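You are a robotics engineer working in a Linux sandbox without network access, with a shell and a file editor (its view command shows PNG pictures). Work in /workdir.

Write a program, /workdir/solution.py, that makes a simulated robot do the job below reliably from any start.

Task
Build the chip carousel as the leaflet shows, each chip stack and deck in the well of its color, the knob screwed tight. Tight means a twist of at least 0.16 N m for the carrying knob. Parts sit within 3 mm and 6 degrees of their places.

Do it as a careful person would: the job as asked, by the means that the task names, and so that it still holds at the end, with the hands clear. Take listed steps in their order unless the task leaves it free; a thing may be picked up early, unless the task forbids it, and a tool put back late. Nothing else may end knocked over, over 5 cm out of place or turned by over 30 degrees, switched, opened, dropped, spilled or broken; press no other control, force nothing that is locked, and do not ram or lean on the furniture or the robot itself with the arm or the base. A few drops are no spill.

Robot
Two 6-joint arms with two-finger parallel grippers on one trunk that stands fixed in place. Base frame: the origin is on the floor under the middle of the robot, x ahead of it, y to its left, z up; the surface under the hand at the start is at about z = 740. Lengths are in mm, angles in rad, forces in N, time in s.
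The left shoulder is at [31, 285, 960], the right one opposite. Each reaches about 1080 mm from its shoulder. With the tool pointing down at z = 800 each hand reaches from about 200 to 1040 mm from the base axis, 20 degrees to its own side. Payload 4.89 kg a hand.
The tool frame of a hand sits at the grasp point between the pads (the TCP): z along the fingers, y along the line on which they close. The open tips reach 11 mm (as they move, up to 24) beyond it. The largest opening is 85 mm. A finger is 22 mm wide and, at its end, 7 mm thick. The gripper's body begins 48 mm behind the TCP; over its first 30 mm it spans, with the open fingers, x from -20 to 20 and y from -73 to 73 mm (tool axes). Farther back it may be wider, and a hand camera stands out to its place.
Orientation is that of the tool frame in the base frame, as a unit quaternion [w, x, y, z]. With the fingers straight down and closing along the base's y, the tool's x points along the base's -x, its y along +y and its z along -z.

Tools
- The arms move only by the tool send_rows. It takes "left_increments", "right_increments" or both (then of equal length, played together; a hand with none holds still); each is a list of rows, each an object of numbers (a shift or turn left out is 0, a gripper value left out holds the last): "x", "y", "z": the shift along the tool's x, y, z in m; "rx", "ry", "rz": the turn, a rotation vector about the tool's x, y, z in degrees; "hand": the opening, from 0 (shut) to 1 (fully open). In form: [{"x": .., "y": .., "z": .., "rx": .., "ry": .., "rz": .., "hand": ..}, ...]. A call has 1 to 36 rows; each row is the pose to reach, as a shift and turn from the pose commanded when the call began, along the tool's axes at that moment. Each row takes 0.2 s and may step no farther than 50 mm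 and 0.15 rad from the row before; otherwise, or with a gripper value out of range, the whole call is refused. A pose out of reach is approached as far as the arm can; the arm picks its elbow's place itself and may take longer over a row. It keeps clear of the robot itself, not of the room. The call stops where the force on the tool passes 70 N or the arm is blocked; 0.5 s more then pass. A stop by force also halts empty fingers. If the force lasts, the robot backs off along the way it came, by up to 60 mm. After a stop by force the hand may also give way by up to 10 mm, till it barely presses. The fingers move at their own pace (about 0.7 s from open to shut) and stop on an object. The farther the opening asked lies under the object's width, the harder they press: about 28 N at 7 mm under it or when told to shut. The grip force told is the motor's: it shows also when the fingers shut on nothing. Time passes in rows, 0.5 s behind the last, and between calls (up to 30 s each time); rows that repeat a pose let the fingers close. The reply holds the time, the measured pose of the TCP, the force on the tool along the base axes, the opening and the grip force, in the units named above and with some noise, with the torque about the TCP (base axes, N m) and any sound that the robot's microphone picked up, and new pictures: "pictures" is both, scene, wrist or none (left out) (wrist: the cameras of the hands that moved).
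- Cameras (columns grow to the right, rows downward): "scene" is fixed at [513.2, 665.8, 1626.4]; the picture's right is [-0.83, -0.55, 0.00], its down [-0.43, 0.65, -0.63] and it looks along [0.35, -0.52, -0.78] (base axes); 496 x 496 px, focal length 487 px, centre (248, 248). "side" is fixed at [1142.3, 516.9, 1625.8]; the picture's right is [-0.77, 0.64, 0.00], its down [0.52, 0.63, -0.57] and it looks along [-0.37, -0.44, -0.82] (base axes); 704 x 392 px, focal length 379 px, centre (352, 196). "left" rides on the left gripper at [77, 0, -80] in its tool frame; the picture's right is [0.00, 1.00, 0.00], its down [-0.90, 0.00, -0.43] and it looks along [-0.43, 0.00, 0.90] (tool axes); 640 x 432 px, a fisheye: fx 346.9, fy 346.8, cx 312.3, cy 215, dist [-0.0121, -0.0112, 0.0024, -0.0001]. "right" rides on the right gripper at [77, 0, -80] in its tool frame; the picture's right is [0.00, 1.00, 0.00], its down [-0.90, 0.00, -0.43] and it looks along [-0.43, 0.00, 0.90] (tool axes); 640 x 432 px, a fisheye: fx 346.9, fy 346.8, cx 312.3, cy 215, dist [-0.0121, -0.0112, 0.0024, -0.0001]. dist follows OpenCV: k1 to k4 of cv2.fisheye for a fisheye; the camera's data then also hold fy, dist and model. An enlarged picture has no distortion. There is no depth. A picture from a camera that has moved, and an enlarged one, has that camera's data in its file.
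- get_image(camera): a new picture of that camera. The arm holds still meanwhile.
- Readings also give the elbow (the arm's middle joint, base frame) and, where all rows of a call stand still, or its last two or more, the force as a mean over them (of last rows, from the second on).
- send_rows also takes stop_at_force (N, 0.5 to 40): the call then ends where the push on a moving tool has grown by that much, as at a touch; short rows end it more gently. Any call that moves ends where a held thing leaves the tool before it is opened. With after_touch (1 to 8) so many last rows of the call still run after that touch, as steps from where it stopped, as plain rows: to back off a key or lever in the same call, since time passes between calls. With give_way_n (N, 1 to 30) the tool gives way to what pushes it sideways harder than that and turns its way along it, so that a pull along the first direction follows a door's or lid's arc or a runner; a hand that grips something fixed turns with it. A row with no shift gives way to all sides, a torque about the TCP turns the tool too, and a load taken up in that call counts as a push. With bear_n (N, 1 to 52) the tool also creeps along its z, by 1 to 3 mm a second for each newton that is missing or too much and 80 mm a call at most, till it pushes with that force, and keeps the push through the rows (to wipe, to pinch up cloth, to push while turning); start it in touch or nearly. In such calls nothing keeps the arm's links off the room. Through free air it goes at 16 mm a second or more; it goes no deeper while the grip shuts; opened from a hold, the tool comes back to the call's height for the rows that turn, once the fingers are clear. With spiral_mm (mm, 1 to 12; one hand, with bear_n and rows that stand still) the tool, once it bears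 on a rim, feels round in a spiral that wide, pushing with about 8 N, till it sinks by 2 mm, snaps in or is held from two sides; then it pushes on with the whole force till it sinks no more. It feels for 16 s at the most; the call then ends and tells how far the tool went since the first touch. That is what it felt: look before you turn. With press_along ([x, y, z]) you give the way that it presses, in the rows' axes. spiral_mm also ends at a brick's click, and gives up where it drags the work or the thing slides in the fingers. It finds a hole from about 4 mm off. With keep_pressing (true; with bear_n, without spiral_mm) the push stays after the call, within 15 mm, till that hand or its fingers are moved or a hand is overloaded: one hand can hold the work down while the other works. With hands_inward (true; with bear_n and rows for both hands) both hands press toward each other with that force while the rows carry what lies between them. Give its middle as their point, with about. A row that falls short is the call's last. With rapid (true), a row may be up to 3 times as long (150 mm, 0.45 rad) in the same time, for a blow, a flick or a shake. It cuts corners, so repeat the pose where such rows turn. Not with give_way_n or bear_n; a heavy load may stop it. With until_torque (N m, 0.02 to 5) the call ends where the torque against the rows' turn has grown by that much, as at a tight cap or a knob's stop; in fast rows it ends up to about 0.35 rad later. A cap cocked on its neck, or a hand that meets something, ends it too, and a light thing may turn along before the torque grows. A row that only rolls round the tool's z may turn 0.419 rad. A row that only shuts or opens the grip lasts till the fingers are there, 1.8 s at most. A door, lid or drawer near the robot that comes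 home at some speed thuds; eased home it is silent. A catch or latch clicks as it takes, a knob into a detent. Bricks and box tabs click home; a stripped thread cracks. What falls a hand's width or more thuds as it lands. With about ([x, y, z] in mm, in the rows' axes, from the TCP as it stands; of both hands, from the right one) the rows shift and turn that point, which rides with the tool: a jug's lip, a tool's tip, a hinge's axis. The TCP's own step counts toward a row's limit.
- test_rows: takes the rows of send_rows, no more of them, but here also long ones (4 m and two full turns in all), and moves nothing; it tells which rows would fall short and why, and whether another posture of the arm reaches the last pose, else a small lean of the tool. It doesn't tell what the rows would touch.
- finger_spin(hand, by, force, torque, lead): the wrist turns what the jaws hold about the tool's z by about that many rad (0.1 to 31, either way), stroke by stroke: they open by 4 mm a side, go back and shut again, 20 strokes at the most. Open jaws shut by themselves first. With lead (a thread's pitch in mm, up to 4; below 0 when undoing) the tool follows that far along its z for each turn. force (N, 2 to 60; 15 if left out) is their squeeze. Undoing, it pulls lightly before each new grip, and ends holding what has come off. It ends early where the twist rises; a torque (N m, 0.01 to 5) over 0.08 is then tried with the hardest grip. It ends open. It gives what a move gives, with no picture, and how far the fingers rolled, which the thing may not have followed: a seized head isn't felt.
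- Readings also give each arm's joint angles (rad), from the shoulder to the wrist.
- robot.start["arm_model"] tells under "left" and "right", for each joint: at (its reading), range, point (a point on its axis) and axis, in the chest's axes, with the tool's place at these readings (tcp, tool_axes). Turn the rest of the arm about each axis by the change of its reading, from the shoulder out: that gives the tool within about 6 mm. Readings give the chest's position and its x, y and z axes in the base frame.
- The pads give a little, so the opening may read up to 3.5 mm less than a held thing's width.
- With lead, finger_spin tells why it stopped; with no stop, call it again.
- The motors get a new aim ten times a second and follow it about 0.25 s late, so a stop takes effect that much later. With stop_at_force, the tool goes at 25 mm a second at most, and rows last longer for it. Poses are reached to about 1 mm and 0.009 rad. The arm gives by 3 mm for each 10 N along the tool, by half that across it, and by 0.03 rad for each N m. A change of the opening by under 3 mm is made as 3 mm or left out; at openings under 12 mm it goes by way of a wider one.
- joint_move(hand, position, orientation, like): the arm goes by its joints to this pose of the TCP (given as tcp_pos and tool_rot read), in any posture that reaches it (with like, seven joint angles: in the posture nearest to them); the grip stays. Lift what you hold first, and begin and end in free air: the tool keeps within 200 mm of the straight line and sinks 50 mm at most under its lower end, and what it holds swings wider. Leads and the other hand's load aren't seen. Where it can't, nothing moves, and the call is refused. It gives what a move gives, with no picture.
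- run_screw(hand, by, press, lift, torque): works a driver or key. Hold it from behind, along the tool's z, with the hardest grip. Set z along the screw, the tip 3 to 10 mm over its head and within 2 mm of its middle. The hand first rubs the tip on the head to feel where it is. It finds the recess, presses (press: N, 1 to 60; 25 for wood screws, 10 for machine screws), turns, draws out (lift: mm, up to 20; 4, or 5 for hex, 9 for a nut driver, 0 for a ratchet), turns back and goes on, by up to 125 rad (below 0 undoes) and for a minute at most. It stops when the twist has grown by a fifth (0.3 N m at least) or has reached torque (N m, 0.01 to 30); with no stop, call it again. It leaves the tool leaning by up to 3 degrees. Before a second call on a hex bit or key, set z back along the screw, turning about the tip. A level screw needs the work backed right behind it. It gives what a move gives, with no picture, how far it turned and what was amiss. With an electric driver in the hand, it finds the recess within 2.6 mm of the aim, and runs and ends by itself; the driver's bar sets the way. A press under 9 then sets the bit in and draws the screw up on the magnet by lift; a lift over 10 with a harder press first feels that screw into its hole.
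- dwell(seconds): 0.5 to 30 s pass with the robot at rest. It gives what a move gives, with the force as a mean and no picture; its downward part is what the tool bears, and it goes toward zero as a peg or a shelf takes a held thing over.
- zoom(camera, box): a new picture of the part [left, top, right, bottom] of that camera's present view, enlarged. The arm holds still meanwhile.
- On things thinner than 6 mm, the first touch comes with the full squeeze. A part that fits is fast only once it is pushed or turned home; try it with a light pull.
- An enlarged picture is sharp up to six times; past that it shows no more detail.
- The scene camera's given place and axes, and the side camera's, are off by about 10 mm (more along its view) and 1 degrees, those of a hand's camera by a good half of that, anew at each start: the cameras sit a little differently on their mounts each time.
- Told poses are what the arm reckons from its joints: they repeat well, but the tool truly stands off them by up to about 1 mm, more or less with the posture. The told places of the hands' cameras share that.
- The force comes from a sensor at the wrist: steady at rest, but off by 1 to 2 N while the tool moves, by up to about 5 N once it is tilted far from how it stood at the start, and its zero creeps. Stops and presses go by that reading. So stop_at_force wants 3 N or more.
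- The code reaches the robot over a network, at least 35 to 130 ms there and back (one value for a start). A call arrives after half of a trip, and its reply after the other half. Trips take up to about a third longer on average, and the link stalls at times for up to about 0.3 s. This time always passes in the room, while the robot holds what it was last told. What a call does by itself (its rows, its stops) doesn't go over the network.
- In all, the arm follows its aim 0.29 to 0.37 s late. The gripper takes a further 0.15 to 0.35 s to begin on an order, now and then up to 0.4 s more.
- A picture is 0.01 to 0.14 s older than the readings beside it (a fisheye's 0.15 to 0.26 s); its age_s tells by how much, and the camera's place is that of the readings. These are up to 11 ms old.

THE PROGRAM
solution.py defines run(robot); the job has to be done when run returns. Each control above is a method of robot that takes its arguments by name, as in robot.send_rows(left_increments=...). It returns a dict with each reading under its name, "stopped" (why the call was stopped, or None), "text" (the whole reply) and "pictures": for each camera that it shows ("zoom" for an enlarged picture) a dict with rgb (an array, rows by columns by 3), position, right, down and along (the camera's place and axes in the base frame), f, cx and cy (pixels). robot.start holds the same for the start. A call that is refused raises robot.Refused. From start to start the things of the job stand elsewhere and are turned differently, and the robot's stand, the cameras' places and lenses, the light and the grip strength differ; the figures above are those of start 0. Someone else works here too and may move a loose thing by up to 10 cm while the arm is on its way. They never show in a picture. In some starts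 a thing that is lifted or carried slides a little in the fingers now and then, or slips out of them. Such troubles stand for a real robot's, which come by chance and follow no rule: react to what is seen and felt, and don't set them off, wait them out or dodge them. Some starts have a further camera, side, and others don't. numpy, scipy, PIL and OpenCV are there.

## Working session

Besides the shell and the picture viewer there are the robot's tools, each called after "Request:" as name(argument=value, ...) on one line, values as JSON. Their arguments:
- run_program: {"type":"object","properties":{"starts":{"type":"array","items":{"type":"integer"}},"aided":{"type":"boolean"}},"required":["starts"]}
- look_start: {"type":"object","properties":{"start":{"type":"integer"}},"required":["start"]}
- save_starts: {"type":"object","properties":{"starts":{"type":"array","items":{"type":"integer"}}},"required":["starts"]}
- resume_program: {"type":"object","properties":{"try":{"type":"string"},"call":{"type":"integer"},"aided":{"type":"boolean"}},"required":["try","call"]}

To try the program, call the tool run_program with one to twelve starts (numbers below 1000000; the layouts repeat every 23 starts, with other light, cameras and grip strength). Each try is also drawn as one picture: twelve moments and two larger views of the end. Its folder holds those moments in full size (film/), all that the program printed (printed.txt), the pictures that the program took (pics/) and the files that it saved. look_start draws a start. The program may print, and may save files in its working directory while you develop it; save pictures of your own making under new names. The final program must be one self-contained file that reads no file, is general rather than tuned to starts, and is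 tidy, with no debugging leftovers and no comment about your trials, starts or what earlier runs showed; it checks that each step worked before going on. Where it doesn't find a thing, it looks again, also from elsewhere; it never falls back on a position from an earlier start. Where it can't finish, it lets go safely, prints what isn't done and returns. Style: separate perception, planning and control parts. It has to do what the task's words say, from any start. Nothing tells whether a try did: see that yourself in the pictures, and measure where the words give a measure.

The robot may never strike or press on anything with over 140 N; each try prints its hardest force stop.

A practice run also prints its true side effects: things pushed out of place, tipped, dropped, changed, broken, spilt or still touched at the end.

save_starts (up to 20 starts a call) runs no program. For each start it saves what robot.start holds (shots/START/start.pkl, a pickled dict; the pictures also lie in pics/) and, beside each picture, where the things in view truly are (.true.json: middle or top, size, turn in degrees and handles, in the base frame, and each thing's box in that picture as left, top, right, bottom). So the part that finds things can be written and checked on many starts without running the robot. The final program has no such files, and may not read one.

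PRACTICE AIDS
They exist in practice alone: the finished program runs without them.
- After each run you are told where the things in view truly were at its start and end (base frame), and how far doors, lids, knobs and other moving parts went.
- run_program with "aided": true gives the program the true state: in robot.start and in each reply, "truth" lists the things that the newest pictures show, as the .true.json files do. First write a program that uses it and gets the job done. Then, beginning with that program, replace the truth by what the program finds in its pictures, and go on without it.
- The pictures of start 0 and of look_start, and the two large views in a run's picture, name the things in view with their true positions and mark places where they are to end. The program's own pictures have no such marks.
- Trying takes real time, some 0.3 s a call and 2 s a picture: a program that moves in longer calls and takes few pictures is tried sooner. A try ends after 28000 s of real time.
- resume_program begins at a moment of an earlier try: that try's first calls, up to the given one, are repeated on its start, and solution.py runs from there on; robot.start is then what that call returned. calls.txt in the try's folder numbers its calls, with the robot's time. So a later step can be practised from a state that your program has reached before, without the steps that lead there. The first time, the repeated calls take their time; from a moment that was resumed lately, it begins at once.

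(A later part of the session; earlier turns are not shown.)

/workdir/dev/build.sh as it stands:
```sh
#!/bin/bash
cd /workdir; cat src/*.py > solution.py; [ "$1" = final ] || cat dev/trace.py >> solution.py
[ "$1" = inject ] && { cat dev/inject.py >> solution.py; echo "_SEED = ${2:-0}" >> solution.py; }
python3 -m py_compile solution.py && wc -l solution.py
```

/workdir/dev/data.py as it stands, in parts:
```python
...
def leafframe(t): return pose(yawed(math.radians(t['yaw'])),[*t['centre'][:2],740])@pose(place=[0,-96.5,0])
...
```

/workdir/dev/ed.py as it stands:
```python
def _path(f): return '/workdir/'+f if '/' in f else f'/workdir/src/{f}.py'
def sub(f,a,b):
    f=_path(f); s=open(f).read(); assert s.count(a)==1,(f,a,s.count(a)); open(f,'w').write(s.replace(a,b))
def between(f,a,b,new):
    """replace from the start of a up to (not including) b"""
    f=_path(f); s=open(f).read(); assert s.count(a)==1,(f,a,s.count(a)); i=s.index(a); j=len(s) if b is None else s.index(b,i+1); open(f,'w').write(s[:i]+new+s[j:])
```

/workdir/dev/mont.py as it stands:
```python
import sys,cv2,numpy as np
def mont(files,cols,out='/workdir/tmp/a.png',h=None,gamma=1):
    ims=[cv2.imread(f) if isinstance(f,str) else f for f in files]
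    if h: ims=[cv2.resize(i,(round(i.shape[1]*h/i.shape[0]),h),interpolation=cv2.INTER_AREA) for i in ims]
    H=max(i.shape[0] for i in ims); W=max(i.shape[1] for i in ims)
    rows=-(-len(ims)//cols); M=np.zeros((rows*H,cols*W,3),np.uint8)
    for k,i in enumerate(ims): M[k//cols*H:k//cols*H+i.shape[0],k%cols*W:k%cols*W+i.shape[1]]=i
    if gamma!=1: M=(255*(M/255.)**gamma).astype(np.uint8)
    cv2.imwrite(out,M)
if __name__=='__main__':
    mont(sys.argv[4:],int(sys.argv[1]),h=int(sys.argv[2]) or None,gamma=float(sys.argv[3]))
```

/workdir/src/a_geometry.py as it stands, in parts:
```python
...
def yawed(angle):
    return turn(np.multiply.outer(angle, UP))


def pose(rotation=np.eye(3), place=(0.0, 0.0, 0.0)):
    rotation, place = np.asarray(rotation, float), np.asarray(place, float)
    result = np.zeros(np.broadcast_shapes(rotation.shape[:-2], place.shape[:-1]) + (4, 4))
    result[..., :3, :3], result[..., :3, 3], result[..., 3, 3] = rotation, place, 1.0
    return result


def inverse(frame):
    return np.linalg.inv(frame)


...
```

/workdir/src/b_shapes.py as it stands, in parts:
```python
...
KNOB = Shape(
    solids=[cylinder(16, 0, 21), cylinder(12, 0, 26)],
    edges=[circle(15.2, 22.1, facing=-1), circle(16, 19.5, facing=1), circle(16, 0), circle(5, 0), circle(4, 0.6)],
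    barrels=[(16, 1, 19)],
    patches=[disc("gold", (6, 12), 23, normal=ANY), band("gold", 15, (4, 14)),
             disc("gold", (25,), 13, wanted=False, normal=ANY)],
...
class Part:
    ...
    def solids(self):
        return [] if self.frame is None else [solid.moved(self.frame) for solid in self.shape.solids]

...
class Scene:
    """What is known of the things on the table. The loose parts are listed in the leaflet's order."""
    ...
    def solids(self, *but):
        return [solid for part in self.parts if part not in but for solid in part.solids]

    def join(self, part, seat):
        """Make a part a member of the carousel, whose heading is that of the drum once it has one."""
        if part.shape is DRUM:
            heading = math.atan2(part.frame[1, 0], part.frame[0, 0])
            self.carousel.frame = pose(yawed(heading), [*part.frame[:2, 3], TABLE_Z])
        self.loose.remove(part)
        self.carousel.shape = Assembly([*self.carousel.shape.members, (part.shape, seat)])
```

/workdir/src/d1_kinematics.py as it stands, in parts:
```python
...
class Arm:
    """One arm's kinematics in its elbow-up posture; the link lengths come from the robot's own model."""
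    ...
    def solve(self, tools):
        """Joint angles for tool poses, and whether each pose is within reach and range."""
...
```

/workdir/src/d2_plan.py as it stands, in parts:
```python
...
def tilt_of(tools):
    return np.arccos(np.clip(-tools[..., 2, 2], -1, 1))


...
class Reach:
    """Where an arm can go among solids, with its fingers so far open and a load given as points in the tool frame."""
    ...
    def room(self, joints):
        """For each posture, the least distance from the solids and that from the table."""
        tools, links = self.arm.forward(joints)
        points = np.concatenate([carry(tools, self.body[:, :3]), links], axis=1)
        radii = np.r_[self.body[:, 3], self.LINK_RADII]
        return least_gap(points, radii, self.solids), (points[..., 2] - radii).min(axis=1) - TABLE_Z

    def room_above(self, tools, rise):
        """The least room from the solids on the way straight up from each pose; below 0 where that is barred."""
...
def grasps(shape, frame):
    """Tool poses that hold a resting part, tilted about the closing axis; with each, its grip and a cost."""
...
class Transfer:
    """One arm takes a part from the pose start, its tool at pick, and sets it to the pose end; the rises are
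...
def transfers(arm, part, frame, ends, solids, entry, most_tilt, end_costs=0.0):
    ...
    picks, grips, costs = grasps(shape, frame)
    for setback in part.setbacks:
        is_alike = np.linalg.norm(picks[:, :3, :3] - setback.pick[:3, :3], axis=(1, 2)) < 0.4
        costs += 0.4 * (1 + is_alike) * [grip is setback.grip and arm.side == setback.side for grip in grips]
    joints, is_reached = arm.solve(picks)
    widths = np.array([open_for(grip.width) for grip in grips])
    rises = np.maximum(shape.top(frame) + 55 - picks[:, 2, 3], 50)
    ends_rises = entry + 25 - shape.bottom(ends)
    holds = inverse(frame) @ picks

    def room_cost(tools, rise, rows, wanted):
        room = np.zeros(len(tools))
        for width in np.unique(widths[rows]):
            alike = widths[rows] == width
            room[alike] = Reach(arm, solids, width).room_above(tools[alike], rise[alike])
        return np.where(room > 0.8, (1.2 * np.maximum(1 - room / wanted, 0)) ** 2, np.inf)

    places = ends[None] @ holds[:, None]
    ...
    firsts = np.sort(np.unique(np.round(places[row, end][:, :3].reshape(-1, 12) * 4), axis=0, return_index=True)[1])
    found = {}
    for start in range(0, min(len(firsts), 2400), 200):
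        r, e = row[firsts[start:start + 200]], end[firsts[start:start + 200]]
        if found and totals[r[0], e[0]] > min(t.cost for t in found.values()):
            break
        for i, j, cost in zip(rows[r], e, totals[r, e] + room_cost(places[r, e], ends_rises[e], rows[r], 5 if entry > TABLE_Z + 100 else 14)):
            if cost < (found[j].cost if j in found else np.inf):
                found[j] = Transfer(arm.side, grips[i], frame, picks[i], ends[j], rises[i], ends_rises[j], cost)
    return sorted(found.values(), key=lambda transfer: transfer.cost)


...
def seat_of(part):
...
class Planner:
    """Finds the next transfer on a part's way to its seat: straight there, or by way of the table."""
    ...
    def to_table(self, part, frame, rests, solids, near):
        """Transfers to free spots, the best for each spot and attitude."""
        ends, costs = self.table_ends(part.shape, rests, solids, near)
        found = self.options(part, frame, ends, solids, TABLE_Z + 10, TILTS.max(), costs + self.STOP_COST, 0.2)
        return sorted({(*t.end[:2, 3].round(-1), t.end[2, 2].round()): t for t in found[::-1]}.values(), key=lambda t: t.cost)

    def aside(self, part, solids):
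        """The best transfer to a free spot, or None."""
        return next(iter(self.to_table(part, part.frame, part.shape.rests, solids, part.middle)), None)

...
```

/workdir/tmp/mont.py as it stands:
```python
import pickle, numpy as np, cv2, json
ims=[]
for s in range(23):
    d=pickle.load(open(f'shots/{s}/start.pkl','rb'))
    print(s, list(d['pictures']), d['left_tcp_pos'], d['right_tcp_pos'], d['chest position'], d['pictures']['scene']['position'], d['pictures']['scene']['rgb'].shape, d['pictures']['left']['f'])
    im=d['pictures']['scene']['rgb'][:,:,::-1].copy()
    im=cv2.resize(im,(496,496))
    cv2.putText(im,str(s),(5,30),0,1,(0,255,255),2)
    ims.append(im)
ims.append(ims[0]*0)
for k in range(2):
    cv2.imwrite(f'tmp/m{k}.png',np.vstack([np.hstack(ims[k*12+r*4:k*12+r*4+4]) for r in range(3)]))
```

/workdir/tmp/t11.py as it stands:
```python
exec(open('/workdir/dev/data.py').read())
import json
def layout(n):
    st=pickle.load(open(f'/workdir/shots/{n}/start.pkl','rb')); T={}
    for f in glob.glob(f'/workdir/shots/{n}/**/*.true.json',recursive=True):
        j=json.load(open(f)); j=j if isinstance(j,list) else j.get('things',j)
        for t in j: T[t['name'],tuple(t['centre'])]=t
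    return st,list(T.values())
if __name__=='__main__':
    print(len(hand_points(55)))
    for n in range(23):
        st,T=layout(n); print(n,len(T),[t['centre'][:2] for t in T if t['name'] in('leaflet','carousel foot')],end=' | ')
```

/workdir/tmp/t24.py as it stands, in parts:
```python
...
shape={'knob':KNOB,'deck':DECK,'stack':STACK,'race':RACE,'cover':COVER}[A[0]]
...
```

```bash
cd /workdir; cat > tmp/t25.py <<'E'
import sys; A=sys.argv[1:]; sys.argv=sys.argv[:1]
__name__='x'; exec(open('/workdir/tmp/t11.py').read())
for n,at in ((7,(967,-136)),(3,(930,24)),(21,(883,119))):
    st,T=layout(n); arms=[Arm(h,st) for h in('left','right')]
    P=[t for t in T if t['name']!='leaflet']; foot=[t for t in P if t['name']=='carousel foot'][0]
    outline=cv2.convexHull(np.float32([t['centre'][:2] for t in P]))[:,0]; pl=Planner(arms,outline)
    sc=Scene(); sc.carousel.frame=pose(yawed(1.),[*foot['centre'][:2],740]); p=sc.loose[-1]
    for q in sc.loose[:-1]: q.frame=sc.carousel.frame@seat_of(q).frame; sc.join(q,seat_of(q).frame)
    sc.leaflet.frame=leafframe(dict(yaw=-90,centre=[foot['centre'][0]+350,foot['centre'][1]]))
    p.frame=pose(yawed(0.),[*at,740])@KNOB.rests[2]; solids=sc.solids(p)
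    for k in range(2):
        print(n,foot['centre'],p.middle,p.frame[2,2])
        picks,grips,costs=grasps(KNOB,p.frame)
        for arm in arms:
            ok=arm.solve(picks)[1]; room=Reach(arm,solids+pl.parked[arm.side],47).room_above(picks,np.full(len(picks),55.))
            print(arm.side,{int(t):(int(ok[m].sum()),int((room[m]>.8).sum())) for t in (20,30,40,45,50,60) for m in [np.abs(np.degrees(tilt_of(picks))-t)<1]})
        tt=pl.to_table(p,p.frame,KNOB.rests[1:2],solids,p.middle); print(len(tt),[(t.side,round(t.cost,1),t.end[:2,3].round()) for t in tt[:4]])
        for t in tt[:4]: print('  ',[(u.side,round(u.cost,1)) for u in pl.to_table(p,t.end,KNOB.rests[:1],solids,p.middle)[:3]])
        p.frame=pl.aside(p,solids).end
E
python3 tmp/t25.py
```

```text
7 [805.0, 50.0, 818.0] [ 966.68 -136.    753.  ] -1.0
left {20: (0, 0), 30: (0, 0), 40: (3, 0), 45: (8, 0), 50: (12, 0), 60: (10, 0)}
right {20: (34, 34), 30: (38, 38), 40: (38, 36), 45: (38, 30), 50: (38, 30), 60: (36, 8)}
0 []
7 [805.0, 50.0, 818.0] [ 943.68 -132.    753.  ] -1.0
left {20: (0, 0), 30: (0, 0), 40: (14, 0), 45: (18, 0), 50: (18, 0), 60: (16, 0)}
right {20: (42, 40), 30: (42, 38), 40: (42, 36), 45: (42, 30), 50: (42, 30), 60: (40, 8)}
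0 []
3 [738.0, 206.0, 818.0] [929.68  24.   753.  ] -1.0
left {20: (34, 30), 30: (38, 20), 40: (38, 8), 45: (38, 8), 50: (38, 2), 60: (38, 0)}
right {20: (26, 22), 30: (30, 30), 40: (34, 34), 45: (34, 34), 50: (34, 30), 60: (32, 6)}
0 []
3 [738.0, 206.0, 818.0] [885.72  20.84 753.  ] -1.0
left {20: (46, 46), 30: (46, 26), 40: (46, 16), 45: (46, 12), 50: (42, 8), 60: (42, 4)}
right {20: (42, 38), 30: (42, 40), 40: (42, 40), 45: (42, 35), 50: (42, 34), 60: (40, 8)}
0 []
21 [755.0, 100.0, 818.0] [882.68 119.   753.  ] -1.0
left {20: (62, 0), 30: (54, 0), 40: (50, 0), 45: (50, 0), 50: (50, 0), 60: (46, 0)}
right {20: (22, 0), 30: (30, 0), 40: (30, 0), 45: (30, 0), 50: (30, 0), 60: (28, 0)}
0 []
21 [755.0, 100.0, 818.0] [888.69 254.08 753.  ] -1.0
left {20: (74, 66), 30: (62, 48), 40: (56, 38), 45: (54, 36), 50: (54, 32), 60: (50, 10)}
right {20: (0, 0), 30: (0, 0), 40: (0, 0), 45: (5, 0), 50: (8, 0), 60: (10, 0)}
0 []
```

```bash
cd /workdir; python3 - <<'E'
exec(open('/workdir/dev/ed.py').read())
sub('d2_plan','''    holds = inverse(frame) @ picks
''','''    starts = np.array([frame] * len(picks))
    if shape.is_round and abs(frame[2, 2]) > 0.95:  # it counts as turned with the hand, so that every grip can lay it down
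        starts[:, :3, 0], starts[:, :3, 1] = np.cross(picks[:, :3, 1], frame[:3, 2]), picks[:, :3, 1]
    holds = inverse(starts) @ picks
''')
sub('d2_plan','Transfer(arm.side, grips[i], frame, picks[i]','Transfer(arm.side, grips[i], starts[i], picks[i]')
E
python3 tmp/t24.py knob 12 > tmp/o1.txt & python3 tmp/t24.py knob 12 5 > tmp/o2.txt; wait; cat tmp/o1.txt tmp/o2.txt; SEED=3 python3 tmp/t12.py 4 16 17 > tmp/o1.txt & SEED=4 python3 tmp/t12.py 19 2 11 > tmp/o2.txt; wait; cat tmp/o1.txt tmp/o2.txt
```

```text
18  | [961.  60.] d256 R50/40(9s)>L45/45(1s)>L0/0
4  | [ 698. -204.] d408 R50/40(12s)>L45/45(1s)>L0/0
20  | [960. 120.] d175 R55/35(5s)>L50/40(1s)>L0/0
10  | [758.  60.] d153 L40/50(12s)>L40/50(1s)>L0/0
11  | [962. 152.] d156 L40/50(4s)>L45/45(0s)>L0/0
2  | [631. 326.] d394 L50/40(10s)>L40/50(1s)>L0/0
21  | [883. 119.] d130 L10/10(6s)>L45/45(4s)>L40/50(0s)>L0/0
6  | [927.  31.] d252 R45/45(7s)>L45/45(1s)>L0/0
19  | [905.  24.] d289 L50/40(9s)>L45/45(1s)>L0/0
3  | [930.  24.] d265 R45/45(7s)>L45/45(1s)>L0/0
22  | [644. 289.] d212 L50/40(11s)>L40/50(1s)>L0/0
8  | [ 771. -108.] d260 R45/45(8s)>L45/45(1s)>L0/0
18  | [889.  35.] d219 R50/40(11s)>L50/40(1s)>L0/0
22  | [666. 230.] d157 L55/35(10s)>L40/50(1s)>L0/0
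11  | [988. 154.] d183 L45/45(4s)>L45/45(1s)>L0/0
3  | [846.  74.] d170 L45/45(11s)>L40/50(1s)>L0/0
9  | [908. 379.] d358 L45/45(3s)>L40/50(0s)>L0/0
6  | [806. -55.] d229 L45/45(12s)>L45/45(1s)>L0/0
7  | [ 967. -136.] d246 R45/45(5s)>L50/40(1s)>L0/0
17  | [ 821. -166.] d417 R50/40(9s)>L50/40(1s)>L0/0
1  | [659. 180.] d138 L50/40(8s)>L40/50(1s)>L0/0
19  | [909.  33.] d284 L45/45(8s)>L45/45(1s)>L0/0
12  | [870. -47.] d297 L45/45(9s)>L40/50(1s)>L0/0
21  | [941.  88.] d187 L50/40(6s)>L45/45(1s)>L0/0
4 21s/5 ra:L40/40 dr:L0/0 de:L0/0 de:L20/20 st:L10/10>L45/45>L0/0 st:L40/50>L0/0 st:L10/10>L45/45>L0/0 st:L40/50>L0/0 st:L45/45>L0/0 st:L30/60>L0/0 co:L0/0 kn:L0/0
16 24s/6 ra:L40/40 dr:L0/0 de:L0/0 de:L0/0 st:L40/50>L0/0 st:L0/0>L45/45>L0/0 st:L40/50>L0/0 st:L40/50>L0/0 st:L45/45>L0/0 st:R45/45>L0/0 co:L0/0 kn:L0/0
17 18s/4 ra:L40/40 dr:L0/0 de:L0/0 de:R50/50>L0/0 st:L40/50>L0/0 st:L40/50>L0/0 st:L40/50>L0/0 st:L45/45>L0/0 st:R40/40>L50/40>L0/0 st:L30/60>L0/0 co:L10/10 kn:R10/10>L0/0
19 20s/6 ra:L40/40 dr:L0/0 de:L0/0 de:L20/20 st:L38/60>L0/0 st:L40/50>L0/0 st:L45/45>L0/0 st:R30/60>L0/0 st:L20/20>L45/45>L0/0 st:L40/50>L0/0 co:L0/0 kn:L0/0
2 20s/3 ra:L40/40 dr:L0/0 de:L0/0 de:R0/0 st:L40/50>L0/0 st:L45/45>L0/0 st:R40/50>L0/0 st:R40/50>L0/0 st:L30/60>L0/0 st:R45/45>L0/0 co:L0/0 kn:L0/0
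11 12s/1 ra:L40/40 dr:L0/0 de:L10/10 de:L0/0 st:L40/50>L0/0 st:R37/55>L0/0 st:L40/50>L0/0 st:R40/50>L10/10 st:R40/50>L10/10 st:L40/50>L0/0 co:L10/10 kn:L10/10>L0/0
```

```bash
cd /workdir; dev/build.sh inject 0
```

```text
2030 solution.py
```

Request:
run_program(starts=[23,24,25,26,27,28,29,30], aided=true)

```text
start 23: the program ran to its end; ended at 1295 s after 687 calls; force stops 0; side effects: cc knob is still touched; picture: runs/016_start23/film.png
truly, at the start (base frame, mm): carousel foot middle [805.0, 100.0, 818.0], turned -90.0 degrees; ball race middle [591.0, 155.0, 745.0], turned 1.0 degrees; chip stack middle [602.0, -98.0, 760.0], turned 26.0 degrees; chip stack middle [633.0, 2.0, 760.0], turned 173.0 degrees; chip stack middle [726.0, -221.0, 760.0], turned -70.0 degrees; chip stack middle [668.0, 127.0, 760.0], turned -154.0 degrees; chip stack middle [749.0, -97.0, 760.0], turned 146.0 degrees; chip stack middle [930.0, -158.0, 760.0], turned -159.0 degrees; card deck middle [912.0, -56.0, 785.0], turned 61.0 degrees; card deck middle [932.0, -282.0, 785.0], turned -145.0 degrees; chip drum middle [709.0, 412.0, 790.0], turned 149.0 degrees; deck cover middle [936.0, 280.0, 748.0], turned -77.0 degrees; carrying knob middle [954.0, 123.0, 753.0], turned -128.0 degrees
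truly, at the end (base frame, mm): carousel foot middle [837.0, 40.0, 818.0], turned -89.0 degrees; ball race middle [837.0, 41.0, 763.0], turned -58.0 degrees; chip stack middle [769.0, 71.0, 815.0], turned 153.0 degrees; chip stack middle [778.0, -3.0, 815.0], turned -82.0 degrees; chip stack middle [844.0, -33.0, 815.0], turned 156.0 degrees; chip stack middle [905.0, 11.0, 815.0], turned 156.0 degrees; chip stack middle [897.0, 85.0, 815.0], turned -159.0 degrees; chip stack middle [829.0, 114.0, 815.0], turned 96.0 degrees; card deck middle [848.0, 67.0, 819.0], turned -24.0 degrees; card deck middle [826.0, 15.0, 819.0], turned -24.0 degrees; chip drum middle [837.0, 41.0, 818.0], turned 156.0 degrees; deck cover middle [837.0, 41.0, 876.0], turned -68.0 degrees; carrying knob middle [780.0, 114.0, 984.0], turned -59.0 degrees; leaflet middle [1144.0, 108.0, 873.0], turned -88.0 degrees
INJECT ball race after 5 rows at [657.6 134.5 902.9]
ball race: dropped
ball race: the carousel isn't where it was
INJECT drum after 3 rows at [734.3 391.1 919.1]
drum: dropped
INJECT green stack after 6 rows at [666.4 127.  823.8]
green stack: dropped
INJECT red stack after 4 rows at [733.9  11.7 911.7]
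red stack: dropped
INJECT black stack after 4 rows at [ 936.9 -155.8  844.7]
black stack: dropped
INJECT white stack after 6 rows at [ 659.8 -126.   861.8]
white stack: dropped
INJECT cover after 5 rows at [936.2 278.9 795.6]
cover: dropped
INJECT knob after 3 rows at [953.9 123.4 783.7]
knob: dropped
INJECT carousel [-56.5  73.5   0. ] knob
knob: the carousel isn't where it was
   ~~~~~~~~~~^^^^^^^^^^^^^^^^^^^^^^^^^^^^^^^^^^^^
  File "solution.py", line 1270, in free_spots
    room = np.min([solid.distance(spots) for solid in solids], axis=0) - radius
           ~~~~~~^^^^^^^^^^^^^^^^^^^^^^^^^^^^^^^^^^^^^^^^^^^^^^^^^^^^^
    return _wrapreduction(a, np.minimum, 'min', axis, None, out,
                          keepdims=keepdims, initial=initial, where=where)
    return ufunc.reduce(obj, axis, dtype, out, **passkwargs)
           ~~~~~~~~~~~~^^^^^^^^^^^^^^^^^^^^^^^^^^^^^^^^^^^^^
ValueError: zero-size array to reduction operation minimum which has no identity

calls 687 cpu 105

start 24: the program ran to its end; ended at 1374 s after 630 calls; force stops 0; side effects: none; picture: runs/016_start24/film.png
truly, at the start (base frame, mm): carousel foot middle [705.0, 50.0, 818.0], turned -90.0 degrees; ball race middle [587.0, 228.0, 745.0], turned 169.0 degrees; chip stack middle [512.0, 30.0, 760.0], turned -14.0 degrees; chip stack middle [866.0, 51.0, 760.0], turned 169.0 degrees; chip stack middle [840.0, -277.0, 760.0], turned 117.0 degrees; chip stack middle [870.0, -117.0, 760.0], turned 44.0 degrees; chip stack middle [650.0, -184.0, 760.0], turned -9.0 degrees; chip stack middle [531.0, -215.0, 760.0], turned -127.0 degrees; card deck middle [580.0, -108.0, 785.0], turned -3.0 degrees; card deck middle [681.0, -273.0, 785.0], turned 52.0 degrees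; chip drum middle [665.0, 436.0, 790.0], turned 35.0 degrees; deck cover middle [838.0, 218.0, 748.0], turned -94.0 degrees; carrying knob middle [671.0, 193.0, 753.0], turned 170.0 degrees
truly, at the end (base frame, mm): carousel foot middle [705.0, 50.0, 818.0], turned -90.0 degrees; ball race middle [705.0, 50.0, 763.0], turned 177.0 degrees; chip stack middle [780.0, 50.0, 815.0], turned -123.0 degrees; chip stack middle [743.0, 114.0, 815.0], turned -93.0 degrees; chip stack middle [669.0, 114.0, 815.0], turned -61.0 degrees; chip stack middle [632.0, 49.0, 815.0], turned -163.0 degrees; chip stack middle [670.0, -15.0, 815.0], turned 36.0 degrees; chip stack middle [744.0, -14.0, 815.0], turned -165.0 degrees; card deck middle [706.0, 20.0, 819.0], turned -179.0 degrees; card deck middle [705.0, 78.0, 819.0], turned 1.0 degrees; chip drum middle [706.0, 49.0, 818.0], turned 0.0 degrees; deck cover middle [706.0, 50.0, 876.0], turned -105.0 degrees; carrying knob middle [705.0, 50.0, 898.0], turned 119.0 degrees
INJECT ball race after 4 rows at [608.1 204.7 898.9]
ball race: dropped
INJECT red deck after 5 rows at [675.5 -20.5 932.3]
red deck: dropped
INJECT red stack after 5 rows at [866.1  50.3 814.6]
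red stack: dropped
INJECT carousel [-29.3  81.8   0. ] red stack
red stack: the carousel isn't where it was
INJECT white stack after 3 rows at [511.9  29.3 791.9]
white stack: dropped
INJECT yellow stack after 3 rows at [ 650.2 -183.8  790.5]
yellow stack: dropped
INJECT blue stack after 5 rows at [771.3 -56.4 937.3]
blue stack: dropped
The carousel is built and its knob is tight.
calls 630 cpu 98

start 25: the program ran to its end; ended at 496 s after 235 calls; force stops 0; side effects: none; picture: runs/016_start25/film.png
truly, at the start (base frame, mm): carousel foot middle [505.0, -47.0, 818.0], turned -39.0 degrees; ball race middle [477.0, 166.0, 745.0], turned -151.0 degrees; chip stack middle [689.0, -71.0, 760.0], turned 29.0 degrees; chip stack middle [424.0, -256.0, 760.0], turned -50.0 degrees; chip stack middle [771.0, -9.0, 760.0], turned -173.0 degrees; chip stack middle [573.0, -354.0, 760.0], turned -48.0 degrees; chip stack middle [702.0, -217.0, 760.0], turned 22.0 degrees; chip stack middle [797.0, -110.0, 760.0], turned 70.0 degrees; card deck middle [519.0, -231.0, 785.0], turned -88.0 degrees; card deck middle [883.0, -265.0, 785.0], turned 120.0 degrees; chip drum middle [537.0, 450.0, 790.0], turned -32.0 degrees; deck cover middle [771.0, 176.0, 748.0], turned -82.0 degrees; carrying knob middle [555.0, 259.0, 753.0], turned -124.0 degrees; leaflet middle [957.0, 55.0, 873.0], turned -90.0 degrees
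truly, at the end (base frame, mm): carousel foot middle [505.0, -47.0, 818.0], turned -39.0 degrees; ball race middle [506.0, -48.0, 763.0], turned -165.0 degrees; chip stack middle [689.0, -71.0, 760.0], turned 29.0 degrees; chip stack middle [424.0, -256.0, 760.0], turned -50.0 degrees; chip stack middle [771.0, -9.0, 760.0], turned -173.0 degrees; chip stack middle [573.0, -354.0, 760.0], turned -48.0 degrees; chip stack middle [702.0, -217.0, 760.0], turned 22.0 degrees; chip stack middle [797.0, -110.0, 760.0], turned 70.0 degrees; card deck middle [518.0, -191.0, 793.0], turned -95.0 degrees; card deck middle [534.0, -40.0, 819.0], turned 105.0 degrees; chip drum middle [506.0, -47.0, 818.0], turned -75.0 degrees; deck cover middle [771.0, 176.0, 748.0], turned -82.0 degrees; carrying knob middle [555.0, 259.0, 753.0], turned -124.0 degrees
INJECT red deck after 3 rows at [ 517.  -202.3  923.7]
red deck: dropped
Stopped: found no way to set in the red deck
Not done: red deck, white stack, red stack, blue stack, green stack, yellow stack, black stack, cover, knob
calls 235 cpu 61

start 26: the program ran to its end; ended at 418 s after 222 calls; force stops 0; side effects: none; picture: runs/016_start26/film.png
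truly, at the start (base frame, mm): carousel foot middle [738.0, 206.0, 818.0], turned -89.0 degrees; ball race middle [727.0, 364.0, 745.0], turned -94.0 degrees; chip stack middle [556.0, 3.0, 760.0], turned 44.0 degrees; chip stack middle [914.0, 10.0, 760.0], turned 82.0 degrees; chip stack middle [822.0, -174.0, 760.0], turned -150.0 degrees; chip stack middle [652.0, -172.0, 760.0], turned -50.0 degrees; chip stack middle [915.0, 181.0, 760.0], turned -53.0 degrees; chip stack middle [918.0, -82.0, 760.0], turned -101.0 degrees; card deck middle [782.0, 46.0, 785.0], turned -83.0 degrees; card deck middle [564.0, 249.0, 785.0], turned 170.0 degrees; chip drum middle [720.0, 567.0, 790.0], turned -77.0 degrees; deck cover middle [923.0, 364.0, 748.0], turned -170.0 degrees; carrying knob middle [895.0, 83.0, 753.0], turned 108.0 degrees
truly, at the end (base frame, mm): carousel foot middle [738.0, 206.0, 818.0], turned -89.0 degrees; ball race middle [738.0, 206.0, 763.0], turned -63.0 degrees; chip stack middle [556.0, 3.0, 760.0], turned 44.0 degrees; chip stack middle [914.0, 10.0, 760.0], turned 82.0 degrees; chip stack middle [822.0, -174.0, 760.0], turned -150.0 degrees; chip stack middle [652.0, -172.0, 760.0], turned -50.0 degrees; chip stack middle [915.0, 181.0, 760.0], turned -53.0 degrees; chip stack middle [918.0, -82.0, 760.0], turned -101.0 degrees; card deck middle [709.0, 206.0, 819.0], turned -90.0 degrees; card deck middle [604.0, 243.0, 794.0], turned 170.0 degrees; chip drum middle [738.0, 206.0, 818.0], turned -91.0 degrees; deck cover middle [923.0, 364.0, 748.0], turned -170.0 degrees; carrying knob middle [895.0, 83.0, 753.0], turned 108.0 degrees
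ball race: it slipped out of the fingers
INJECT drum after 7 rows at [748.9 440.2 957.5]
drum: dropped
INJECT blue deck after 4 rows at [581.4 245.3 955. ]
blue deck: dropped
Stopped: found no way to set in the blue deck
Not done: blue deck, white stack, red stack, blue stack, green stack, yellow stack, black stack, cover, knob
calls 222 cpu 52

start 27: the program ran to its end; ended at 1137 s after 587 calls; force stops 0; side effects: cc knob is still touched; picture: runs/016_start27/film.png
truly, at the start (base frame, mm): carousel foot middle [755.0, 200.0, 818.0], turned -90.0 degrees; ball race middle [910.0, 170.0, 745.0], turned -90.0 degrees; chip stack middle [595.0, -115.0, 760.0], turned -104.0 degrees; chip stack middle [582.0, 218.0, 760.0], turned -43.0 degrees; chip stack middle [921.0, 73.0, 760.0], turned 29.0 degrees; chip stack middle [803.0, 45.0, 760.0], turned 77.0 degrees; chip stack middle [532.0, 31.0, 760.0], turned -135.0 degrees; chip stack middle [729.0, -73.0, 760.0], turned 133.0 degrees; card deck middle [692.0, 74.0, 785.0], turned 23.0 degrees; card deck middle [883.0, -39.0, 785.0], turned -97.0 degrees; chip drum middle [695.0, 425.0, 790.0], turned 79.0 degrees; deck cover middle [888.0, 358.0, 748.0], turned -93.0 degrees; carrying knob middle [693.0, -167.0, 753.0], turned 122.0 degrees
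truly, at the end (base frame, mm): carousel foot middle [755.0, 200.0, 818.0], turned -90.0 degrees; ball race middle [755.0, 200.0, 763.0], turned -30.0 degrees; chip stack middle [793.0, 264.0, 815.0], turned -90.0 degrees; chip stack middle [719.0, 265.0, 815.0], turned -30.0 degrees; chip stack middle [681.0, 202.0, 816.0], turned -113.0 degrees; chip stack middle [738.0, -112.0, 760.0], turned -67.0 degrees; chip stack middle [792.0, 136.0, 816.0], turned 149.0 degrees; chip stack middle [830.0, 199.0, 815.0], turned 55.0 degrees; card deck middle [780.0, 185.0, 819.0], turned 59.0 degrees; card deck middle [731.0, 216.0, 819.0], turned -121.0 degrees; chip drum middle [755.0, 201.0, 818.0], turned 59.0 degrees; deck cover middle [755.0, 201.0, 876.0], turned -121.0 degrees; carrying knob middle [797.0, 152.0, 983.0], turned 146.0 degrees; leaflet middle [1086.0, 191.0, 873.0], turned -89.0 degrees
INJECT red deck after 4 rows at [740.5 126.3 919.2]
red deck: dropped
INJECT green stack after 7 rows at [755.5 126.1 947. ]
green stack: dropped
INJECT blue stack after 5 rows at [920.7  82.1 895.4]
blue stack: dropped
INJECT black stack after 4 rows at [696.1  -6.5 822.8]
black stack: dropped
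INJECT white stack after 4 rows at [ 593.9 -115.9  802.2]
white stack: dropped
INJECT cover after 5 rows at [887.  358.1 797.8]
cover: dropped
knob: the knob isn't where it was
INJECT carousel [ 40.  -48.5   0. ] knob
knob: the carousel isn't where it was
   ~~~~~~~~~~^^^^^^^^^^^^^^^^^^^^^^^^^^^^^^^^^^^^
  File "solution.py", line 1270, in free_spots
    room = np.min([solid.distance(spots) for solid in solids], axis=0) - radius
           ~~~~~~^^^^^^^^^^^^^^^^^^^^^^^^^^^^^^^^^^^^^^^^^^^^^^^^^^^^^
    return _wrapreduction(a, np.minimum, 'min', axis, None, out,
                          keepdims=keepdims, initial=initial, where=where)
    return ufunc.reduce(obj, axis, dtype, out, **passkwargs)
           ~~~~~~~~~~~~^^^^^^^^^^^^^^^^^^^^^^^^^^^^^^^^^^^^^
ValueError: zero-size array to reduction operation minimum which has no identity

calls 587 cpu 101

start 28: the program ran to its end; ended at 1408 s after 641 calls; force stops 0; side effects: none; picture: runs/016_start28/film.png
truly, at the start (base frame, mm): carousel foot middle [755.0, 150.0, 818.0], turned -90.0 degrees; ball race middle [955.0, 150.0, 745.0], turned -153.0 degrees; chip stack middle [764.0, -20.0, 760.0], turned -144.0 degrees; chip stack middle [944.0, 28.0, 760.0], turned 148.0 degrees; chip stack middle [515.0, -128.0, 760.0], turned 42.0 degrees; chip stack middle [608.0, 251.0, 760.0], turned -131.0 degrees; chip stack middle [569.0, 120.0, 760.0], turned 176.0 degrees; chip stack middle [733.0, -205.0, 760.0], turned 96.0 degrees; card deck middle [919.0, -195.0, 785.0], turned -21.0 degrees; card deck middle [560.0, -44.0, 785.0], turned 20.0 degrees; chip drum middle [702.0, 528.0, 790.0], turned 151.0 degrees; deck cover middle [912.0, 312.0, 748.0], turned -87.0 degrees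; carrying knob middle [884.0, 156.0, 753.0], turned 123.0 degrees
truly, at the end (base frame, mm): carousel foot middle [755.0, 150.0, 818.0], turned -90.0 degrees; ball race middle [755.0, 150.0, 763.0], turned -137.0 degrees; chip stack middle [726.0, 217.0, 815.0], turned 141.0 degrees; chip stack middle [682.0, 157.0, 815.0], turned -158.0 degrees; chip stack middle [712.0, 90.0, 815.0], turned -158.0 degrees; chip stack middle [784.0, 81.0, 815.0], turned 100.0 degrees; chip stack middle [829.0, 140.0, 815.0], turned -147.0 degrees; chip stack middle [799.0, 208.0, 815.0], turned -157.0 degrees; card deck middle [782.0, 161.0, 819.0], turned 114.0 degrees; card deck middle [729.0, 137.0, 819.0], turned 114.0 degrees; chip drum middle [755.0, 149.0, 818.0], turned 114.0 degrees; deck cover middle [755.0, 149.0, 876.0], turned -96.0 degrees; carrying knob middle [755.0, 150.0, 898.0], turned -91.0 degrees
INJECT red deck after 6 rows at [ 920.1 -195.8  849.2]
red deck: dropped
INJECT green stack after 5 rows at [600.6 284.7 885. ]
green stack: dropped
INJECT carousel [-80.1  31.4   0. ] green stack
green stack: the carousel isn't where it was
green stack: the green stack isn't where it was
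INJECT yellow stack after 6 rows at [684.2  88.3 934. ]
yellow stack: dropped
The carousel is built and its knob is tight.
calls 641 cpu 100

start 29: the program ran to its end; ended at 1094 s after 588 calls; force stops 0; side effects: cc knob was dropped, not set down; cc white was dropped, not set down; cc yellow was dropped, not set down; picture: runs/016_start29/film.png
truly, at the start (base frame, mm): carousel foot middle [705.0, 150.0, 818.0], turned -90.0 degrees; ball race middle [551.0, 144.0, 745.0], turned -52.0 degrees; chip stack middle [480.0, -97.0, 760.0], turned 21.0 degrees; chip stack middle [836.0, -73.0, 760.0], turned 80.0 degrees; chip stack middle [711.0, -55.0, 760.0], turned -9.0 degrees; chip stack middle [841.0, 188.0, 760.0], turned 23.0 degrees; chip stack middle [618.0, -91.0, 760.0], turned 41.0 degrees; chip stack middle [530.0, 279.0, 760.0], turned 159.0 degrees; card deck middle [630.0, -245.0, 785.0], turned 36.0 degrees; card deck middle [841.0, 85.0, 785.0], turned 178.0 degrees; chip drum middle [645.0, 496.0, 790.0], turned -118.0 degrees; deck cover middle [872.0, 309.0, 748.0], turned -91.0 degrees; carrying knob middle [861.0, 13.0, 753.0], turned 18.0 degrees
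truly, at the end (base frame, mm): carousel foot middle [705.0, 150.0, 818.0], turned -90.0 degrees; ball race middle [706.0, 150.0, 763.0], turned -51.0 degrees; chip stack middle [641.0, 113.0, 815.0], turned -169.0 degrees; chip stack middle [705.0, 76.0, 815.0], turned -45.0 degrees; chip stack middle [769.0, 113.0, 815.0], turned 168.0 degrees; chip stack middle [769.0, 187.0, 815.0], turned 20.0 degrees; chip stack middle [705.0, 224.0, 815.0], turned -19.0 degrees; chip stack middle [641.0, 187.0, 815.0], turned 165.0 degrees; card deck middle [690.0, 175.0, 819.0], turned 30.0 degrees; card deck middle [719.0, 124.0, 819.0], turned -150.0 degrees; chip drum middle [704.0, 150.0, 818.0], turned -150.0 degrees; deck cover middle [705.0, 150.0, 876.0], turned -105.0 degrees; carrying knob middle [805.0, 103.0, 754.0], turned 78.0 degrees
INJECT carousel [-68.3   4.    0. ] red deck
red deck: the carousel isn't where it was
INJECT blue stack after 6 rows at [711.3 -54.  824. ]
blue stack: dropped
INJECT yellow stack after 5 rows at [617.1 -34.  993.4]
yellow stack: dropped
INJECT white stack after 7 rows at [ 545.8 -106.5  856.2]
white stack: dropped
INJECT knob after 6 rows at [761.7 115.8 915.1]
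knob: dropped
Stopped: found no way to set in the knob
Not done: knob
calls 588 cpu 99

start 30: the program ran to its end; ended at 1296 s after 659 calls; force stops 0; side effects: cc knob is still touched; picture: runs/016_start30/film.png
truly, at the start (base frame, mm): carousel foot middle [805.0, 50.0, 818.0], turned -90.0 degrees; ball race middle [973.0, 22.0, 745.0], turned -167.0 degrees; chip stack middle [688.0, -342.0, 760.0], turned -32.0 degrees; chip stack middle [790.0, -167.0, 760.0], turned -6.0 degrees; chip stack middle [961.0, -73.0, 760.0], turned -159.0 degrees; chip stack middle [648.0, 144.0, 760.0], turned -124.0 degrees; chip stack middle [815.0, -286.0, 760.0], turned 95.0 degrees; chip stack middle [644.0, -253.0, 760.0], turned 54.0 degrees; card deck middle [678.0, 2.0, 785.0], turned 70.0 degrees; card deck middle [916.0, -294.0, 785.0], turned -123.0 degrees; chip drum middle [746.0, 355.0, 790.0], turned 55.0 degrees; deck cover middle [975.0, 163.0, 748.0], turned -82.0 degrees; carrying knob middle [908.0, -172.0, 753.0], turned 164.0 degrees
truly, at the end (base frame, mm): carousel foot middle [805.0, 50.0, 818.0], turned -90.0 degrees; ball race middle [805.0, 50.0, 763.0], turned -136.0 degrees; chip stack middle [877.0, 69.0, 815.0], turned -135.0 degrees; chip stack middle [824.0, 122.0, 815.0], turned 150.0 degrees; chip stack middle [753.0, 102.0, 815.0], turned -176.0 degrees; chip stack middle [734.0, 30.0, 815.0], turned -178.0 degrees; chip stack middle [787.0, -21.0, 815.0], turned 46.0 degrees; chip stack middle [859.0, -3.0, 815.0], turned -105.0 degrees; card deck middle [814.0, 21.0, 819.0], turned 15.0 degrees; card deck middle [798.0, 77.0, 819.0], turned -165.0 degrees; chip drum middle [805.0, 50.0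, 818.0], turned 15.0 degrees; deck cover middle [805.0, 50.0, 876.0], turned -82.0 degrees; carrying knob middle [756.0, 54.0, 985.0], turned 171.0 degrees; leaflet middle [1158.0, 44.0, 873.0], turned -89.0 degrees
INJECT drum after 6 rows at [787.7 274.8 961.6]
drum: dropped
INJECT blue deck after 7 rows at [ 781.9 -162.7  851.6]
blue deck: dropped
INJECT green stack after 6 rows at [649.5 145.4 823.3]
green stack: dropped
INJECT yellow stack after 5 rows at [ 782.4 -147.9  832.3]
yellow stack: dropped
INJECT carousel [-50.9   3.3   0. ] knob
knob: it slipped out of the fingers
INJECT knob after 3 rows at [ 880.2 -371.   784.7]
knob: dropped
knob: the carousel isn't where it was
   ~~~~~~~~~~^^^^^^^^^^^^^^^^^^^^^^^^^^^^^^^^^^^^
  File "solution.py", line 1270, in free_spots
    room = np.min([solid.distance(spots) for solid in solids], axis=0) - radius
           ~~~~~~^^^^^^^^^^^^^^^^^^^^^^^^^^^^^^^^^^^^^^^^^^^^^^^^^^^^^
    return _wrapreduction(a, np.minimum, 'min', axis, None, out,
                          keepdims=keepdims, initial=initial, where=where)
    return ufunc.reduce(obj, axis, dtype, out, **passkwargs)
           ~~~~~~~~~~~~^^^^^^^^^^^^^^^^^^^^^^^^^^^^^^^^^^^^^
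ValueError: zero-size array to reduction operation minimum which has no identity

calls 659 cpu 103
```

```bash
cd /workdir; R=runs/016_start; grep -A9 "INJECT green" ${R}27/trace.txt | cut -c1-170; grep -A22 "INJECT knob" ${R}29/trace.txt | grep -v send_r | cut -c1-170;  grep -A30 "INJECT red" ${R}25/trace.txt | grep -v send_r | cut -c1-170 | head; grep -c 'leaflet\[' runs/01[3-6]_*/trace.txt | grep -c ':0'; ls runs/01[3-6]_* -d | wc -l
```

```text
INJECT green stack [755.5 126.1 947. ]
!! set_down dropped
BACK_OFF
  215 t437.8 l send_r n9  at[ 767.2  125.8 1008.8] w49.7 F[-0.9  0.5  0.1] T[ -7. -12.   1.] 
FIND green stack
  216 t439.6 l send_r n4  at[744.4 134.5 977.5] w49.7 F[-0.1  0.4  0. ] T[-2. -2.  2.] 
  FIT#49 rest:measure ASM s0.71 c1071 at[753.6 200.2 818.4] d[-1.1  0.5  0.7] r[ 0.   0.  -1.6] ERR[-1.4  0.2  0.4] tilt0/0.0
  FIT#50 seat:is_seated STACK s0.50 c152 at[713.8 135.6 815.6] d[-2.7 -0.9 -0.3] r[ 0.6 -1.1 -0. ] ERR[131.8 -82.4  55.6] tilt90/1.3
INSTALL red stack
INSPECT red stack
INJECT knob [761.7 115.8 915.1]
!! set_in dropped
BACK_OFF
FIND knob
  FIT#136 rest:measure ASM s0.75 c1047 at[705.6 150.3 817.9] d[-0.3  0.8 -0.1] r[ 0.   0.  -0.1] ERR[ 0.6  0.3 -0.1] tilt0/0.0
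  FIT#137 seat:is_seated KNOB s0.48 c37 at[703.6 150.9 896.3] d[-1.8  0.8 -2.1] r[-0.3  0.4 -0. ] ERR[-101.4   47.9  142.3] tilt167/0.5
  IDENTIFY knob 1 (array([796.9, 113.9, 756. ]), array([ 0.8, -0.6,  0. ]))
  FIT#138 find KNOB s0.00 c0 at[806.9 105.6 755.7] d[0. 0. 0.] r[0. 0. 0.] ERR[1.9 2.6 1.7] tilt167/90.0
INSPECT knob
  FIT#139 rest:inspect KNOB s0.50 c79 at[803.5 106.1 755.9] d[-3.4  0.5  0.2] r[ -0.   -0.  -19.5] ERR[-1.5  3.1  1.9] tilt167/90.0
  IDENTIFY knob 2 (array([795.8, 119.2, 756. ]), array([ 0.9, -0.4,  0. ]))
  FIT#140 find KNOB s0.00 c0 at[807.8 114.1 755.7] d[0. 0. 0.] r[0. 0. 0.] ERR[ 2.8 11.1  1.7] tilt167/90.0
INSPECT knob
  FIT#141 rest:inspect KNOB s0.61 c56 at[791.9 129.2 755.8] d[-15.9  15.1   0.1] r[  0.   -0.  130.8] ERR[-13.1  26.2   1.8] tilt167/90.0
NEXT_TRANSFER knob   
   -> None 1.1s
BACK_OFF
INJECT red deck [ 517.  -202.3  923.7]
!! set_in dropped
BACK_OFF
FIND red deck
  IDENTIFY red deck 1 (array([ 550.7, -177. ,  749.1]), array([0.4, 0.9, 0. ]))
  FIT#21 find DECK s0.00 c0 at[ 550.7 -177.   749.1] d[0. 0. 0.] r[0. 0. 0.] ERR[ 32.7  14.  -43.9] tilt43/90.0
INSPECT red deck
  FIT#22 rest:inspect DECK s0.25 c175 at[ 551.1 -170.2  749.1] d[0.4 6.8 0. ] r[-0.  0.  3.] ERR[ 33.1  20.8 -43.9] tilt43/90.0
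  IDENTIFY red deck 2 (array([ 560.7, -170.9,  749.1]), array([0.6, 0.8, 0. ]))
  FIT#23 find DECK s0.00 c0 at[ 560.7 -170.9  749.1] d[0. 0. 0.] r[0. 0. 0.] ERR[ 42.7  20.1 -43.9] tilt43/90.0
35
35
```

```bash
cd /workdir; R=runs/016_start; python3 dev/mont.py 4 400 1 ${R}27/fit050.jpg ${R}29/fit137.jpg ${R}29/fit139.jpg ${R}29/fit141.jpg ${R}25/fit021.jpg ${R}25/fit022.jpg $(ls ${R}26/fit0*.jpg | tail -2); grep -c leaflet runs/016_start23/trace.txt; grep -h -A1 TAKE_STOCK runs/016_start23/trace.txt | head -3 | cut -c1-200; grep -h "^   -> .*carousel\[" runs/016_start2[345]/trace.txt | cut -c1-120
```

```text
0
TAKE_STOCK
  1 t3.8 l send_r n15  at[ 450.   499.9 1079.8] w85.0 F[0.2 0.3 0.3] T[-2.  3.  0.] 
   -> carousel[806.2  98.9 818. ]1 ball race[594.6 153.2 744.8]1 drum[707.3 412.2 790. ]1 blue deck[ 925.1 -283.1  785.2
   -> carousel[705.7  50.  818. ]1 ball race[585.6 227.6 745. ]1 drum[662.8 435.8 790. ]1 blue deck[ 677.7 -275.9  785.6
   -> carousel[505.7 -47.9 817.8]1 ball race[477.2 165.9 744.8]1 drum[536.8 449.7 790. ]1 blue deck[ 882.  -265.9  785.5
```

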